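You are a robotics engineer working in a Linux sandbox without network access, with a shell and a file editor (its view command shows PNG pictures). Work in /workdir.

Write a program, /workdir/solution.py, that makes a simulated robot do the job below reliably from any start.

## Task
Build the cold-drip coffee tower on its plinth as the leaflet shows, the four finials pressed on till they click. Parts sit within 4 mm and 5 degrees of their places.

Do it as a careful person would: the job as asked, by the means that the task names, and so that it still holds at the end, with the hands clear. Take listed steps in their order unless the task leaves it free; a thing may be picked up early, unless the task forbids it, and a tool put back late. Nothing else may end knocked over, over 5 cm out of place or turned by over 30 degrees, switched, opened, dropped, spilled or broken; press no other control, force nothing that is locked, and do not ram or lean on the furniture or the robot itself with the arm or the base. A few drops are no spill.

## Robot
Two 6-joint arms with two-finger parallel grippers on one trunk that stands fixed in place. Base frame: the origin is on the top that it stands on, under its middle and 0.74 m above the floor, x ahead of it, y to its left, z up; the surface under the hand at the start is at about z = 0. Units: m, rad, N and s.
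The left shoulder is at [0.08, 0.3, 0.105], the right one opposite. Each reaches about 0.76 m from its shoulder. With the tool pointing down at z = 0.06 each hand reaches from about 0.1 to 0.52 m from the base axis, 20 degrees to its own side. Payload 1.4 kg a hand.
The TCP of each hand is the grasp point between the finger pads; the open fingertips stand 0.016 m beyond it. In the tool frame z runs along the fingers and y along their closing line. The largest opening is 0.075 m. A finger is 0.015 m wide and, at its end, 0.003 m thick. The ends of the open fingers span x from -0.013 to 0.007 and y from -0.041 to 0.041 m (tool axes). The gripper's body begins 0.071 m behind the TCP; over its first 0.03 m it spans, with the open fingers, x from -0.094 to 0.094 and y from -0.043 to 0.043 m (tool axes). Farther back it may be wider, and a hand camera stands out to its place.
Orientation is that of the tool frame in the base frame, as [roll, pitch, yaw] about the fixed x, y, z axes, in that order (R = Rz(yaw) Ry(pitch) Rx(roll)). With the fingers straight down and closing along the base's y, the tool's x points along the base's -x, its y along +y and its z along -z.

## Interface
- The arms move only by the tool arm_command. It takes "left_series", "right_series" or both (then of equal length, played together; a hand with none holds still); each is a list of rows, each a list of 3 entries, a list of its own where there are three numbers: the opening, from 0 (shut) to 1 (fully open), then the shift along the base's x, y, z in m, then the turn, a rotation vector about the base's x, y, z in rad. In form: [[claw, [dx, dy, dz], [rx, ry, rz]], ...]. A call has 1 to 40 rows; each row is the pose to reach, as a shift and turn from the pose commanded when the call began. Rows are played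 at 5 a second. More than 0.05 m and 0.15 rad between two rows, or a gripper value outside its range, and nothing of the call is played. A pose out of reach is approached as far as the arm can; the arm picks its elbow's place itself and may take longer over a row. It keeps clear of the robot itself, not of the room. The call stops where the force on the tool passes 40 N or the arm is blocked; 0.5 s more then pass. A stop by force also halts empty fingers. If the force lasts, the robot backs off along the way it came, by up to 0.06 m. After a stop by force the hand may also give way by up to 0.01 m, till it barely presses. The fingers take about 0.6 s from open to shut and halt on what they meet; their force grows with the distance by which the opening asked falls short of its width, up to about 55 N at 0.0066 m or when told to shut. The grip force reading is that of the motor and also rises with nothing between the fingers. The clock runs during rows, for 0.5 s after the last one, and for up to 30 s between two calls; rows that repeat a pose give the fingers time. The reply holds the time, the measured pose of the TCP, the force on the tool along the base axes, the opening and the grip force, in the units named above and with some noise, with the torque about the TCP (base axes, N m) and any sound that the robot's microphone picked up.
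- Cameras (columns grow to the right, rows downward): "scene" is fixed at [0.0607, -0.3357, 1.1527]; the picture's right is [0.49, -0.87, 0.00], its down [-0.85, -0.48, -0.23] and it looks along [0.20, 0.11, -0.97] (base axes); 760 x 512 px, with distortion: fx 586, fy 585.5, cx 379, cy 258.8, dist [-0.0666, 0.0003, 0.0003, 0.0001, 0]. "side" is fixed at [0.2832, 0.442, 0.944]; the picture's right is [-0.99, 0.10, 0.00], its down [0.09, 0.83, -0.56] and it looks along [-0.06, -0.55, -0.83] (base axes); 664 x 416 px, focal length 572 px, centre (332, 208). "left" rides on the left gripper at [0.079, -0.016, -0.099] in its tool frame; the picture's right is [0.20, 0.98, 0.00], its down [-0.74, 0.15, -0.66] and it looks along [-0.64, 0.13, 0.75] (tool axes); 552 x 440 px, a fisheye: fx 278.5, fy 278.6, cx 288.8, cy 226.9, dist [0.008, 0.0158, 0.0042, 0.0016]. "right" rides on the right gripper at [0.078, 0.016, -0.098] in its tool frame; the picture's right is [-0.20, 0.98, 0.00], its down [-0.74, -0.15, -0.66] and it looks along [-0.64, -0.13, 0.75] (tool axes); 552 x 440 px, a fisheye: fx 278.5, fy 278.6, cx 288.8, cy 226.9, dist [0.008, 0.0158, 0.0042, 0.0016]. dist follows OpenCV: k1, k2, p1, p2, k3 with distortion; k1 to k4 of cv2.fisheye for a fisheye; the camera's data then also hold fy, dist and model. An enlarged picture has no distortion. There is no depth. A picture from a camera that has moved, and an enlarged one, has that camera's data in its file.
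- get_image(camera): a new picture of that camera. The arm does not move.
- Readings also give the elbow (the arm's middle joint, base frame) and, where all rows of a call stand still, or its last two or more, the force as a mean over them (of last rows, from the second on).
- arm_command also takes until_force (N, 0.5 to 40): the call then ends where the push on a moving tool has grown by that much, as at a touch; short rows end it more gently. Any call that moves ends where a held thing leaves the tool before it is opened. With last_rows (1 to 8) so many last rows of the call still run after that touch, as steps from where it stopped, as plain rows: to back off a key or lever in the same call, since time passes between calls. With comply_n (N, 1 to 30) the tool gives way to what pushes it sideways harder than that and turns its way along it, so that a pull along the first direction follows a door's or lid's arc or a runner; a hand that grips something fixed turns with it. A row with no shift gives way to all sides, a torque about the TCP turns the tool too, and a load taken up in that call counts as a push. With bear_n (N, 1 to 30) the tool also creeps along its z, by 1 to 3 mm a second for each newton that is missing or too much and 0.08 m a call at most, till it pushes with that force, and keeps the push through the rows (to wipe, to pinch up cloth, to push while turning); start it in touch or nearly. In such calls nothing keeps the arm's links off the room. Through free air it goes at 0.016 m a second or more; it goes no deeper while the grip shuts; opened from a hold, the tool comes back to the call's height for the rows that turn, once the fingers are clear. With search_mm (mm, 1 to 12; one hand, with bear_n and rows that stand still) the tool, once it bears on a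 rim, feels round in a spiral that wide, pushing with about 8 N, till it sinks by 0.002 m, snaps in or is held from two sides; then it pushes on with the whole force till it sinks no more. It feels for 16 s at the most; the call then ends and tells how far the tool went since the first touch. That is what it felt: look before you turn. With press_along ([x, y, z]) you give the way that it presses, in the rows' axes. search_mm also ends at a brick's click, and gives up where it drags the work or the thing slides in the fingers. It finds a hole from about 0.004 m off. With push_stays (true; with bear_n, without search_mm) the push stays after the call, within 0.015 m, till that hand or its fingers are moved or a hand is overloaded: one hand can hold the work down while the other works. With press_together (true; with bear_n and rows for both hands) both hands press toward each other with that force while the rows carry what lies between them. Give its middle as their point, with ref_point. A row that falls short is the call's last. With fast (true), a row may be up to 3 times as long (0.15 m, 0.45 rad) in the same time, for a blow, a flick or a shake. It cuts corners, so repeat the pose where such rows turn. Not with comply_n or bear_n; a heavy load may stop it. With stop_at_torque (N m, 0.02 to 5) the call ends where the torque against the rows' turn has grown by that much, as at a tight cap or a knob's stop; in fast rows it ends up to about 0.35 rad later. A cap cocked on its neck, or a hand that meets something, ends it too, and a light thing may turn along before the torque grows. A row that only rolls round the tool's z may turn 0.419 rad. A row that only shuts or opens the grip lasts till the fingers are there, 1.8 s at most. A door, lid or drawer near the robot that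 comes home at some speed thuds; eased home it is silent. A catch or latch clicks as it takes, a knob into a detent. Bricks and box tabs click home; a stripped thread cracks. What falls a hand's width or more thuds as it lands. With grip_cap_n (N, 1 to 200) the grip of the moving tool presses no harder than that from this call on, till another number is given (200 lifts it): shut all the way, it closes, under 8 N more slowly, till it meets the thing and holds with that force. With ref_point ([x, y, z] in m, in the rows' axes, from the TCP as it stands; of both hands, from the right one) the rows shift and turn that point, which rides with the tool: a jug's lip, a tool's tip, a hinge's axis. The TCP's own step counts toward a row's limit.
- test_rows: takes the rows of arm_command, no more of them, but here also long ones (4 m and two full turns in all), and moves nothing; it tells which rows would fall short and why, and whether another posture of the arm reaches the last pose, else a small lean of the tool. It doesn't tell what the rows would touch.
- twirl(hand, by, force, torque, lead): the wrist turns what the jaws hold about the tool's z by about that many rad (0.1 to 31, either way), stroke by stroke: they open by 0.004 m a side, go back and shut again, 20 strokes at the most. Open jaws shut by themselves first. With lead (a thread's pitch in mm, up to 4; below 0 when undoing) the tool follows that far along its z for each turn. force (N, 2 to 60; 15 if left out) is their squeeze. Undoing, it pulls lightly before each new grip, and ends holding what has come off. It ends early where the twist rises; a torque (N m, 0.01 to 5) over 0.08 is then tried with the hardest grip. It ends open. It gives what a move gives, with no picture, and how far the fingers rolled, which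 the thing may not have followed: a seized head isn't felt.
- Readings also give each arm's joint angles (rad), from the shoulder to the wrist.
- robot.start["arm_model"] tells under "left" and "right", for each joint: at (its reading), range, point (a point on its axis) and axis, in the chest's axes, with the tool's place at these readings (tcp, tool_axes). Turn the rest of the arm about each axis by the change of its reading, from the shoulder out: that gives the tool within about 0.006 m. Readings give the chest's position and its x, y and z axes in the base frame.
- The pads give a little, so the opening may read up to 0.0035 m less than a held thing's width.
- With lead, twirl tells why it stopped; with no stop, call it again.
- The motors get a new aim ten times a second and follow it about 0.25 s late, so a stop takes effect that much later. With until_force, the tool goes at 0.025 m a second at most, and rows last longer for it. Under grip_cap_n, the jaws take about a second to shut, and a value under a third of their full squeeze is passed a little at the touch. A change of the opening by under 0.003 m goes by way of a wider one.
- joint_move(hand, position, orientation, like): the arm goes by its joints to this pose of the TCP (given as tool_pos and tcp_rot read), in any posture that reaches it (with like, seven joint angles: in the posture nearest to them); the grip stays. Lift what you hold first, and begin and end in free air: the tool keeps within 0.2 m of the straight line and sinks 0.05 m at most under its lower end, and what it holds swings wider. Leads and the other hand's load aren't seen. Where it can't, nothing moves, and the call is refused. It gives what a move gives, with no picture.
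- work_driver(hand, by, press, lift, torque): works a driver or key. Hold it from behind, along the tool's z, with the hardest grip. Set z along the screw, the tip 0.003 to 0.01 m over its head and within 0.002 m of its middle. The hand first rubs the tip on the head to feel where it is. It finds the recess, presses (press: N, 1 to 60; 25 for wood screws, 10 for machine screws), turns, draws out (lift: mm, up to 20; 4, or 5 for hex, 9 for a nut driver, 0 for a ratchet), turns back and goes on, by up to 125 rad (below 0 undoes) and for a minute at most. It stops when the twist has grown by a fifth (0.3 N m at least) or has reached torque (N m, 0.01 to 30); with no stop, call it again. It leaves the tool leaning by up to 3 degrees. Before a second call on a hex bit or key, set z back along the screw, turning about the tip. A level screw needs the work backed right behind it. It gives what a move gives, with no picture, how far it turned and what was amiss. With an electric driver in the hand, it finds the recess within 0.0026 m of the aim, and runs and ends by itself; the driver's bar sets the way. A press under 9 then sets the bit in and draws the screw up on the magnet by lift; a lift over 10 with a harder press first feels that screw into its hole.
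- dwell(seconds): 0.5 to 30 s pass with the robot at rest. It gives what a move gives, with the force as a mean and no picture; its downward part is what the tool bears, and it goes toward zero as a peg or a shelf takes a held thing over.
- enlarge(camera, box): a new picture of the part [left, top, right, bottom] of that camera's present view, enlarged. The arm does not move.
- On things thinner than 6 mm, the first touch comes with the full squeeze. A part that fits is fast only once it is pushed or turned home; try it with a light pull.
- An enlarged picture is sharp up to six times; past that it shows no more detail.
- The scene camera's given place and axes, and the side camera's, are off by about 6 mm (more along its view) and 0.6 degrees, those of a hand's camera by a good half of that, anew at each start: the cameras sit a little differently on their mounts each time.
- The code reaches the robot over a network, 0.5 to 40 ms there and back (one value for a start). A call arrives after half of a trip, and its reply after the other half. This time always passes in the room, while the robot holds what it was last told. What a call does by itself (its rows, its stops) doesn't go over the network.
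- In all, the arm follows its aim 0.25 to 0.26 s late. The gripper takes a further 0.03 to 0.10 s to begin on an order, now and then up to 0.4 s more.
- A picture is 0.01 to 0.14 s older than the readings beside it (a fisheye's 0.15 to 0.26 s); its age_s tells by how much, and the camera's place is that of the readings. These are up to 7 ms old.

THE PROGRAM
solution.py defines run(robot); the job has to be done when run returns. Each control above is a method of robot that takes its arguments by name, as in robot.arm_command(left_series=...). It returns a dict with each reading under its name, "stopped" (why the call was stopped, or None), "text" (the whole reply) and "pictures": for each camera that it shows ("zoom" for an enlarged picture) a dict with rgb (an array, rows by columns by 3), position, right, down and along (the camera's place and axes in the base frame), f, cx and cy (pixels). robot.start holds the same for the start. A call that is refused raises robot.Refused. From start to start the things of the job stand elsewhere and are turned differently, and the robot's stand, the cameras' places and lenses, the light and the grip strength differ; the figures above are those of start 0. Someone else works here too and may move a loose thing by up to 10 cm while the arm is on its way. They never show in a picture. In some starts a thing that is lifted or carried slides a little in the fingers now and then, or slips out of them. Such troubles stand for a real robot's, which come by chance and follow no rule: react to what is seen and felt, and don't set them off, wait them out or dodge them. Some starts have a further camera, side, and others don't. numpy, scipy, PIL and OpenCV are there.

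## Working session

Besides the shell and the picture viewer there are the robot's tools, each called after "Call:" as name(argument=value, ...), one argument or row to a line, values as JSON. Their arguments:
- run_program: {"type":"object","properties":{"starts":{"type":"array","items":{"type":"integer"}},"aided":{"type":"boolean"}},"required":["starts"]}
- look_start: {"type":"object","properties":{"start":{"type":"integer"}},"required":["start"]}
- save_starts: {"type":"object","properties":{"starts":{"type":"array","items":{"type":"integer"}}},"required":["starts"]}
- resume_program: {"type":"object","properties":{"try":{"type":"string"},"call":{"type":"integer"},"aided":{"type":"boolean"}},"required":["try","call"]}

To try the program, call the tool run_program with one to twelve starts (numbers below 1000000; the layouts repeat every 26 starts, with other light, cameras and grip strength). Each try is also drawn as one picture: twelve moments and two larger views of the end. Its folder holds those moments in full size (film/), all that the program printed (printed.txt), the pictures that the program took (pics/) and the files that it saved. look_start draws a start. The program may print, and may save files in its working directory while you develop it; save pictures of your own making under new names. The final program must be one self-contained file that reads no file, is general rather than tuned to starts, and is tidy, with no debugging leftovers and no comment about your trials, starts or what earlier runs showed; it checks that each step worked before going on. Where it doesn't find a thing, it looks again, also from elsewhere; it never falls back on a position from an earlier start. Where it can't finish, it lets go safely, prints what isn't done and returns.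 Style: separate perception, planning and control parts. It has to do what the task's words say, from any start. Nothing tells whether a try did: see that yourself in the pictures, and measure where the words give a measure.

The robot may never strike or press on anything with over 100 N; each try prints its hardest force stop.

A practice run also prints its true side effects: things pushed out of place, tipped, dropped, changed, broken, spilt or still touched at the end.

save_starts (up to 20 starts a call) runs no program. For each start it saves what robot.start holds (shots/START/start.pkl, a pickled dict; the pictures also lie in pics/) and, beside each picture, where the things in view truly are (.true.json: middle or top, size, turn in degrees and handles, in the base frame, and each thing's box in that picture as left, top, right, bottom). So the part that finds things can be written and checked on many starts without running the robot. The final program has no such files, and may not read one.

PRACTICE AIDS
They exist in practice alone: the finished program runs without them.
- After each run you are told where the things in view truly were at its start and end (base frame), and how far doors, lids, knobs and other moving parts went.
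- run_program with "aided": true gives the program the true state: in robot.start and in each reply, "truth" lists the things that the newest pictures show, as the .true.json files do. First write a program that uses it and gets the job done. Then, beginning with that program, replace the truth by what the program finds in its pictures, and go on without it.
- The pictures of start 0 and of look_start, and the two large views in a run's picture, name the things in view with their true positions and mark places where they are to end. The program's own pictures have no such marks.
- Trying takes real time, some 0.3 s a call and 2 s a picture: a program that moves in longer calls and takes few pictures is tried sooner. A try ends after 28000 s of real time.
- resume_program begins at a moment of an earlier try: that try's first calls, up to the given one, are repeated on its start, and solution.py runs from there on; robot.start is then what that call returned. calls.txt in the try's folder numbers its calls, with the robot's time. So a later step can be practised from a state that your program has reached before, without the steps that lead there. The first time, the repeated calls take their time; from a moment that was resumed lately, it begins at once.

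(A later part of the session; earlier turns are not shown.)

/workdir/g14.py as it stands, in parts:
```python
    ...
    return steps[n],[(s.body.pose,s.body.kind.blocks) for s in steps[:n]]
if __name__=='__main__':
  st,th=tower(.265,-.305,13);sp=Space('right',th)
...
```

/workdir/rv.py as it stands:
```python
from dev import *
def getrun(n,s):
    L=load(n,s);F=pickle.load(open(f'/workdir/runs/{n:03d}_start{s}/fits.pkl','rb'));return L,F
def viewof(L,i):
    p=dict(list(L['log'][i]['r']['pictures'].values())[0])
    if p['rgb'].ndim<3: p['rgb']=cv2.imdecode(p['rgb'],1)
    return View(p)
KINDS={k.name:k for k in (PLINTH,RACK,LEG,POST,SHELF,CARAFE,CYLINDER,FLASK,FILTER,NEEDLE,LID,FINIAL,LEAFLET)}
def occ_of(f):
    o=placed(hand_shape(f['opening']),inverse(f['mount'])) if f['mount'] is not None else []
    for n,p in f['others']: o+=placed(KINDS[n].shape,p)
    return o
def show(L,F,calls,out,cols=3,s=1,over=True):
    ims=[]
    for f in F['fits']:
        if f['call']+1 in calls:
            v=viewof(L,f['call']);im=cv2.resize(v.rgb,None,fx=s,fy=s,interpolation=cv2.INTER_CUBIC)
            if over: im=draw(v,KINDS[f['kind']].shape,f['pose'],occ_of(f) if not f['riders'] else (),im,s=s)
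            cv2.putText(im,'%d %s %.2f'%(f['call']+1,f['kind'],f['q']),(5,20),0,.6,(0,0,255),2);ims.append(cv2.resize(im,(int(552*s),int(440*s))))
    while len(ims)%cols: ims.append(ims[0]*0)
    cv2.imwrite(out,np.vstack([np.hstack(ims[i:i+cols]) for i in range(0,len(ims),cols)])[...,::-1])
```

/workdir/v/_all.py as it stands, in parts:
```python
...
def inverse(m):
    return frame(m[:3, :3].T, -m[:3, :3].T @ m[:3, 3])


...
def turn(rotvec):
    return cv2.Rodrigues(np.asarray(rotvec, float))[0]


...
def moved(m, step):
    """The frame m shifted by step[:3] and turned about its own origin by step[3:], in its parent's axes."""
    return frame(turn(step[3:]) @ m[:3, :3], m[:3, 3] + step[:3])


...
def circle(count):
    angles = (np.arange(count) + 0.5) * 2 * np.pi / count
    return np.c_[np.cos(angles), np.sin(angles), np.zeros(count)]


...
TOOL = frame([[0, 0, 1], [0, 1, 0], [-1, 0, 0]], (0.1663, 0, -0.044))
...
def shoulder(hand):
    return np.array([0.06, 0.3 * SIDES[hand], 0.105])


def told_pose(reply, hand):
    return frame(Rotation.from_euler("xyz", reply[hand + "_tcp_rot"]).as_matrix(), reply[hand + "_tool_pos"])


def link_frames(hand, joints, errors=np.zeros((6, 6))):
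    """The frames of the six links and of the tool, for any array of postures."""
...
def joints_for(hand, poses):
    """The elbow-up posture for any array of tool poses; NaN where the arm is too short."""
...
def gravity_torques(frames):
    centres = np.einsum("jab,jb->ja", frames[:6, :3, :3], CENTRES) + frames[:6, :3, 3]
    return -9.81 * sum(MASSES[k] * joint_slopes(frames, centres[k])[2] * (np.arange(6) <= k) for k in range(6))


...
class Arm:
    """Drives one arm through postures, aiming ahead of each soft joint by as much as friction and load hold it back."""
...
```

View /workdir/v/a.png

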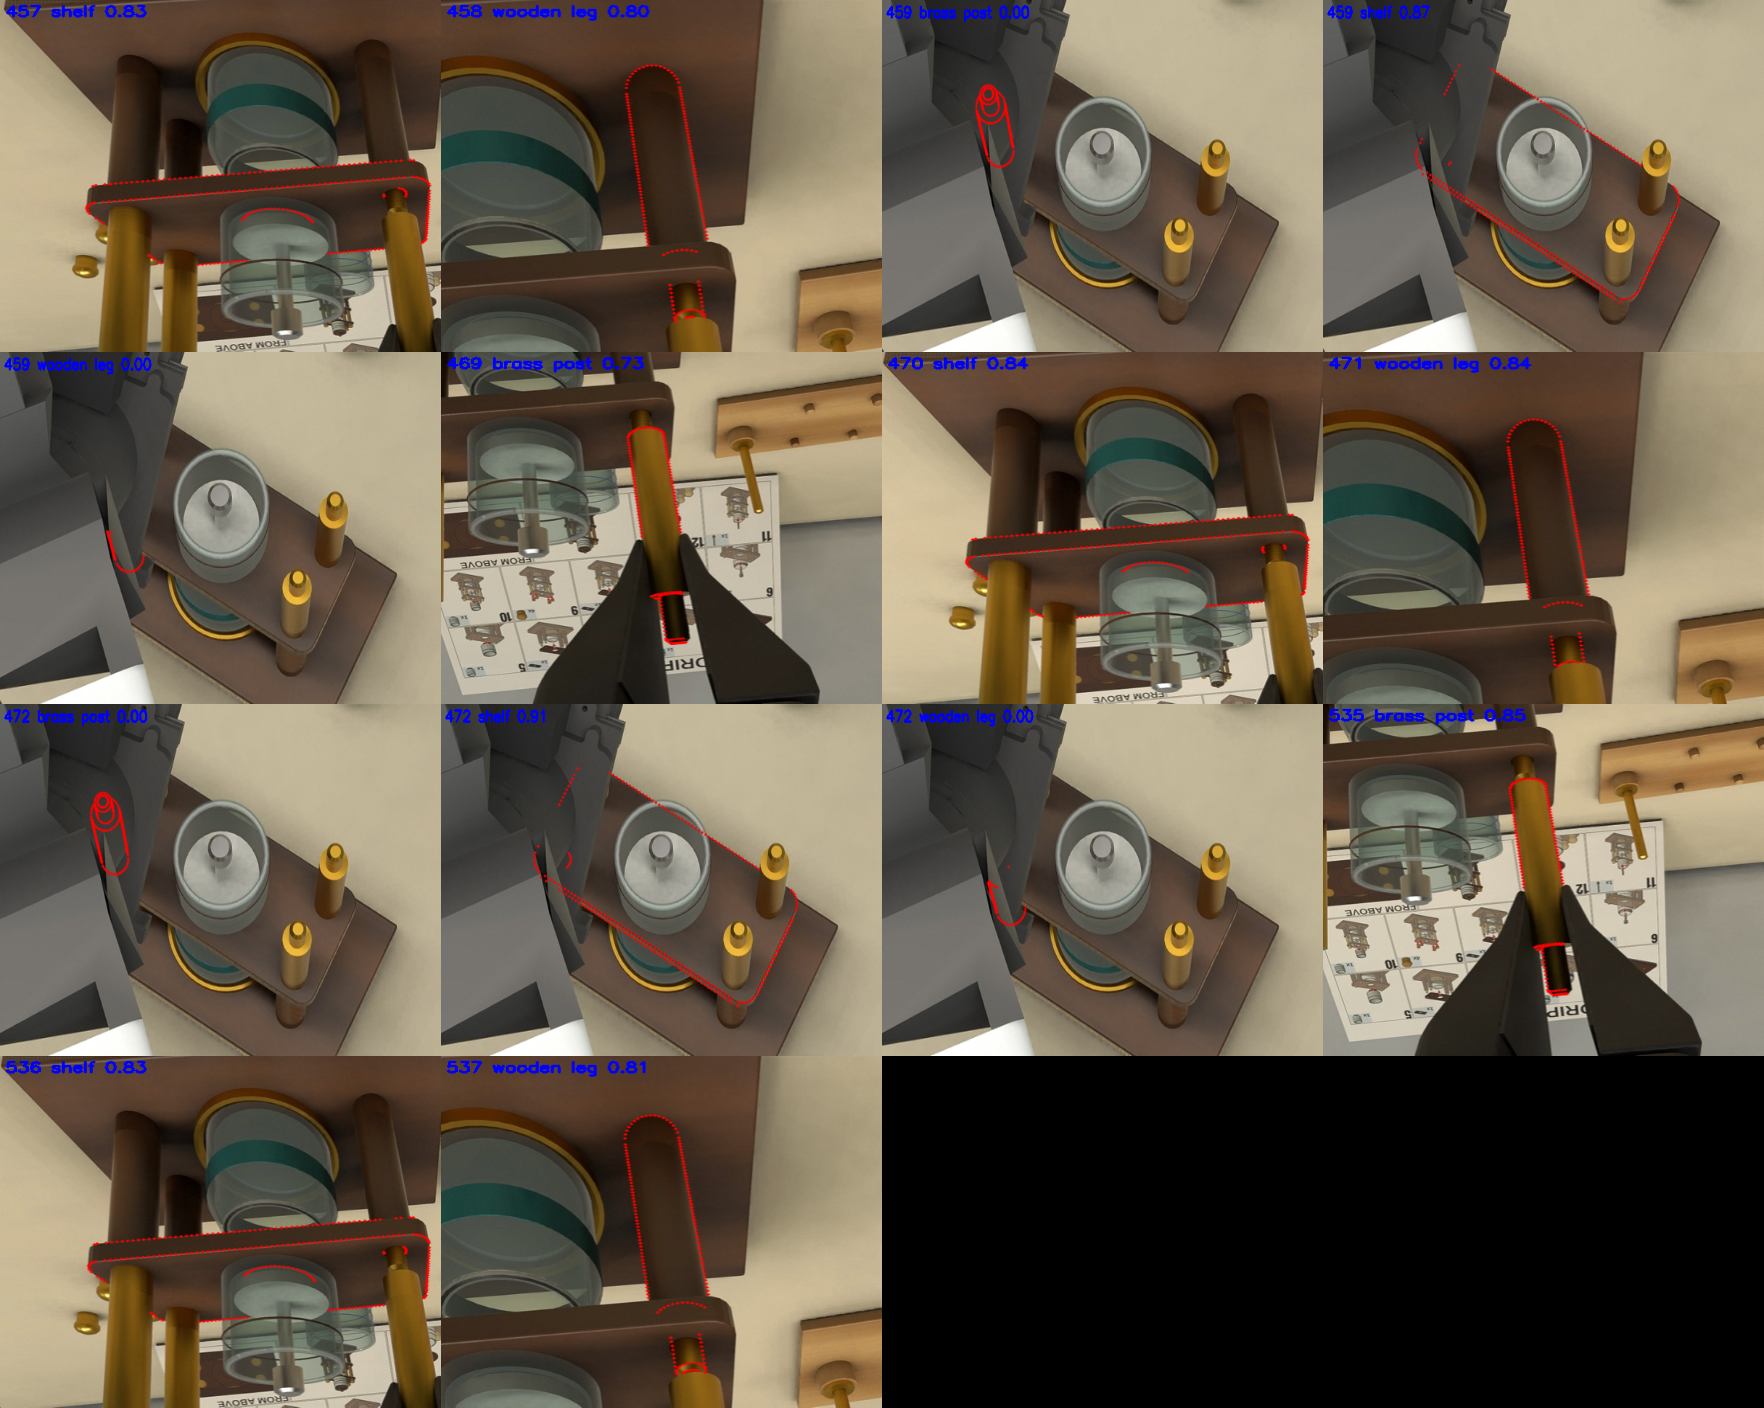

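```bash
cd /workdir
cat > i2.py <<'E'
from rv import *
from scipy.optimize import least_squares
for s,h in ((0,'right'),(1,'left'),(1,'right'),(2,'right'),(12,'right')):
    L,F=getrun(12,s)
    aim=told_pose(L['start'],h);last=joints_for(h,aim);A=[];Q=[];W=[];G=[]
    for c in L['log']:
        rows=c['args'].get(h+'_series')
        if rows:
            if c['r']['stopped']: break
            aim=moved(aim,np.r_[rows[-1][1],rows[-1][2]]);q=joints_for(h,told_pose(c['r'],h))
            if len(rows)>8 and abs(c['r'][h+'_force'][2])<2.5: A.append(aim);Q.append(q);W.append(np.clip((q-last)/.015,-1,1));G.append(gravity_torques(link_frames(h,q))/Arm.STIFFNESS)
            last=q
    A,Q,W,G=map(np.array,(A,Q,W,G))
    def res(p):
        B=A.copy();B[:,:3,3]+=p[:3];B[:,:3,:3]=B[:,:3,:3]@turn(p[3:6])
        return ((joints_for(h,B)-Q-W*p[6:12]-G*p[12:18])).ravel()*1000
    f=least_squares(lambda p:np.r_[res(p),p[12:18]*10],np.zeros(18),loss='soft_l1',f_scale=4)
    p=f.x;print(s,h,len(A),'off',(p[:6]*1000).round(1),'fric',(p[6:12]*1000).round(1),'grav',p[12:18].round(2),'G range',(G.min(0)*1000).round()[1:4],(G.max(0)*1000).round()[1:4],'rms',res(p).reshape(-1,6).std(0).round(1))
L,F=getrun(12,0)
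for i in range(436,447):
    c=L['log'][i]
    if c['name']=='arm_command': print(i+1,joints_for('right',told_pose(c['r'],'right')),c['r']['right_force'])
L,F=getrun(12,2);r=L['log'][482]['r'];T=told_pose(r,'right');print((T@inverse(TOOL))[:3,3]-shoulder('right'),link_frames('right',joints_for('right',T))[:,:3,3])
print(L['log'][479]['r']['text'][:300])
E
python3 i2.py; grep -l test_rows e*.py; grep -c settle runs/012_start[012]/notes.txt; grep -c "entered\| grip " runs/012_start[012]/notes.txt
```

```text
0 right 65 off [-0.3  0.1  0.2  0.8 -0.6  0.4] fric [2.2 9.6 8.7 8.  4.4 6.1] grav [-0.    0.04 -0.02 -0.    0.05  0.  ] G range [ 9. 56. 11.] [148.  75. 107.] rms [2.9 7.  6.9 8.1 4.2 4.5]
1 left 76 off [-0.1 -0.4  0.3 -0.7 -0.8 -0.8] fric [2.6 9.9 8.1 7.1 5.8 5.6] grav [ 0.    0.02  0.   -0.09 -0.1   0.  ] G range [20. 54.  3.] [121.  78. 117.] rms [3.9 9.6 7.  8.1 5.8 5.6]
1 right 42 off [ 0.9 -0.3  0.2  1.   0.3  0.8] fric [1.5 9.1 6.6 8.1 3.5 3.7] grav [-0.    0.05 -0.03 -0.03 -0.36  0.  ] G range [19. 54. 22.] [139.  75. 108.] rms [3.8 9.1 6.3 5.  6.2 5.4]
2 right 63 off [-0.2  0.  -0.7 -0.7  1.7  1.4] fric [ 1.3  7.5  7.6 10.2  3.   2.9] grav [-0.    0.03 -0.04  0.   -0.02  0.  ] G range [12. 48. 18.] [128.  75. 125.] rms [3.5 6.4 7.9 7.7 3.8 4.3]
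12 right 25 off [  1.4  -4.9   5.5  18.1 -13.5  -1.5] fric [ 3.2 11.4  6.3  7.1  9.3  7.4] grav [ 0.    0.54 -0.2   0.08 -0.76  0.  ] G range [ 21.  55. -11.] [ 69.  67. 105.] rms [6.6 9.6 9.9 8.6 7.2 6.8]
438 [0.8914 0.8857 0.6454 1.0494 0.0339 0.0676] [2.3, 4.0, 1.6]
440 [0.8898 0.8495 0.8767 0.8574 0.0359 0.0681] [3.1, 4.4, 1.9]
442 [0.8914 0.8503 0.8786 0.8568 0.0366 0.0694] [-0.7, -0.7, -0.3]
443 [0.8933 0.8478 0.8841 0.8547 0.0497 0.0873] [3.9, 4.6, 0.8]
444 [0.8943 0.8447 0.8915 0.8403 0.0497 0.0757] [2.9, 3.6, -0.1]
445 [0.8948 0.8431 0.8993 0.8353 0.0521 0.0703] [-1.1, -2.6, -1.6]
446 [0.8944 0.8401 0.9026 0.835  0.052  0.07  ] [4.3, 4.3, 0.5]
447 [0.8947 0.8392 0.9022 0.8382 0.0519 0.0703] [-0.6, 0.0, -0.4]
[-0.0783  0.1412  0.1355] [[ 0.06   -0.3     0.105 ]
 [ 0.0503 -0.2825  0.105 ]
 [ 0.1016 -0.3751  0.3468]
 [-0.0197 -0.1563  0.3145]
 [-0.0183 -0.1588  0.2405]
 [-0.0183 -0.1588  0.2405]
 [ 0.0439 -0.1627  0.0802]]
clock: 640.8
left_tool_pos: [0.0316, 0.5156, 0.3191]
left_tcp_rot: [3.142, 0.679, -1.436]
left_force: [-0.2, -0.2, 0.0]
left_torque: [-0.01, -0.01, -0.02]
left_grip_width: 0.075
left_finger_force: 0.0
left_joint angles: [-1.7, -0.363, 0.0, 1.368, 1.457, 1.573, 0.003]
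left_elbow: [0.07, 0.227, 0.3519
runs/012_start0/notes.txt:134
runs/012_start1/notes.txt:277
runs/012_start2/notes.txt:75
runs/012_start0/notes.txt:38
runs/012_start1/notes.txt:59
runs/012_start2/notes.txt:27
```

```bash
cd /workdir; cat > i3.py <<'E'
from rv import *
from scipy.optimize import least_squares
def data(n,s,h):
    L,F=getrun(n,s)
    aim=told_pose(L['start'],h);last=joints_for(h,aim);D=[]
    for i,c in enumerate(L['log']):
        rows=c['args'].get(h+'_series')
        if rows:
            if c['r']['stopped']: break
            A=joints_for(h,np.array([moved(aim,np.r_[r[1],r[2]]) for r in rows]))
            aim=moved(aim,np.r_[rows[-1][1],rows[-1][2]]);q=joints_for(h,told_pose(c['r'],h))
            D.append((i+1,last,A,q,gravity_torques(link_frames(h,q)),c['r']['text'].split('chest axes')[1][56:].split('truth')[0][:150]));last=q
    return D
if __name__=='__main__':
  import matplotlib; matplotlib.use('Agg'); import matplotlib.pyplot as plt
  fig,ax=plt.subplots(4,6,figsize=(20,12))
  for k,(s,h) in enumerate(((0,'right'),(1,'left'),(1,'right'),(2,'right'))):
    D=data(12,s,h)
    for j in range(6):
        P=[]
        for i,q0,A,q,G,_ in D:
            a=np.r_[q0[j],A[:,j]]
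            if len(A)==8 and abs(A[-1,j]-A[-2,j])>.002: P.append((G[j],(A[-2,j]-q[j])*1000,np.sign(A[-2,j]-A[-1,j]),1))
            elif len(A)>8 and len(a)>6 and abs(a[-1]-a[-5])>.004 and abs(q[j]-q0[j])>.03: P.append((G[j],(a[-1]-q[j])*1000,np.sign(a[-1]-a[-5]),0))
        P=np.array(P)
        for w,t,col in ((1,1,'r.'),(-1,1,'b.'),(1,0,'m+'),(-1,0,'c+')):
            m=(P[:,2]==w)&(P[:,3]==t);ax[k,j].plot(P[m,0],P[m,1],col)
        ax[k,j].set_ylim(-30,30);ax[k,j].grid()
  plt.tight_layout();plt.savefig('v/a.png',dpi=80)
  for i,q0,A,q,G,t in data(12,12,'right')[:22]: print(i,len(A),q.round(2),((A[-1]-q)*1000).round(),t.strip())
E
python3 i3.py
```

```text
Traceback (most recent call last):
  File "/workdir/i3.py", line 15, in <module>
    import matplotlib; matplotlib.use('Agg'); import matplotlib.pyplot as plt
    ^^^^^^^^^^^^^^^^^
ModuleNotFoundError: No module named 'matplotlib'
```

```bash
cd /workdir; python3 - <<'E'
import re
s=open('i3.py').read()
s=s.replace("  import matplotlib; matplotlib.use('Agg'); import matplotlib.pyplot as plt\n  fig,ax=plt.subplots(4,6,figsize=(20,12))\n","  im=np.full((4*240,6*260,3),255,np.uint8)\n")
s=s.replace("""        for w,t,col in ((1,1,'r.'),(-1,1,'b.'),(1,0,'m+'),(-1,0,'c+')):
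            m=(P[:,2]==w)&(P[:,3]==t);ax[k,j].plot(P[m,0],P[m,1],col)
        ax[k,j].set_ylim(-30,30);ax[k,j].grid()
  plt.tight_layout();plt.savefig('v/a.png',dpi=80)
""","""        lo,hi=[(-1,1),(0,13),(3,7),(-.1,1.3),(-.6,.6),(-.1,.1)][j]
        for y in range(-30,31,10): cv2.line(im,(j*260,k*240+120-y*4+0),(j*260+250,k*240+120-y*4),(0,0,0) if y==0 else (200,200,200))
        for g,e,w,t in P: cv2.circle(im,(int(j*260+(g-lo)/(hi-lo)*250),int(k*240+120-np.clip(e,-29,29)*4)),3,(0,0,255) if w>0 else (255,0,0),-1 if t else 1)
  cv2.imwrite('v/a.png',im)
""")
open('i3.py','w').write(s)
E
python3 i3.py
```

```text
2 11 [-0.01 -0.35  1.36  1.45  0.   -0.01] [ 4. -7.  4. 10.  8.  4.] 
4 18 [-1.7  -0.35  1.34  1.45 -0.    0.01] [-6.  4.  1. -6. -1.  2.] 
28 18 [ 0.   -0.35  1.36  1.45 -0.   -0.01] [ 2. -3.  2.  3.  4.  0.] 
38 8 [-0.5  -0.36  1.35  1.45  0.02  0.01] [-11.  -2.  -8.  -2. -12.  -2.] 
39 9 [-0.51 -0.18  1.91  1.32 -0.01 -0.12] [ -0.  11.   5. -13.  -8.  -4.] 
41 15 [-0.53 -0.14  1.87  1.38 -0.1  -1.31] [ -3.   9. -12.  14.  -9.  -9.] 
43 8 [-0.82 -0.31  2.05  1.28 -0.32 -1.19] [ -3. -10.   8.  -9. -13.   4.] 
45 23 [-0.17 -0.24  2.    1.33  0.35  1.39] [  1.   7. -13.  11.   5.   7.] 
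47 8 [-0.48 -0.13  1.86  1.4   0.1   1.48] [ -3.   6. -10.  13.  -8.   9.] 
50 13 [-0.57 -0.39  2.29  1.41 -0.06  0.45] [ -3.  -9.  13. -13. -13. -10.] 
52 4 [-0.58 -0.39  2.3   1.4  -0.06  0.45] [ 15.  16.  41. -42. -15.  10.] 
54 11 [-0.58 -0.37  2.45  1.22 -0.06  0.43] [ 14.  41.  35. -54. -16.  15.] 
56 2 [-0.59 -0.4   2.43  1.25 -0.06  0.41] [ 10.  25.  20. -30.  -2.  14.] 
57 8 [-0.57 -0.38  2.46  1.21 -0.06  0.42] [ 18.  31.  22. -43.  -1.  20.] 
58 8 [-0.57 -0.37  2.46  1.21 -0.06  0.42] [ 16.  32.  20. -38.   0.  17.] 
59 8 [-0.56 -0.36  2.45  1.21 -0.06  0.42] [ 12.  26.  25. -41.   0.  13.] 
60 8 [-0.57 -0.37  2.45  1.21 -0.06  0.41] [ 19.  31.  25. -43.   1.  22.] 
61 6 [-0.57 -0.39  2.43  1.24 -0.06  0.4 ] [  7.  27.  18. -26.  -1.  11.] 
63 9 [-0.59 -0.43  2.32  1.37 -0.06  0.39] [ 16.   9.  21. -14.  -0.  18.] 
65 22 [-0.78 -0.09  2.01  1.26 -0.1   1.24] [ -2.  14.  43. -39. -30.   5.] 
69 8 [-0.78 -0.08  2.06  1.21 -0.1   1.25] [ -4.  12.  45. -49. -32.   2.] 
72 2 [-0.78 -0.08  2.03  1.23 -0.09  1.25] [ -1.   0.  24. -23. -16.  -1.] 
```

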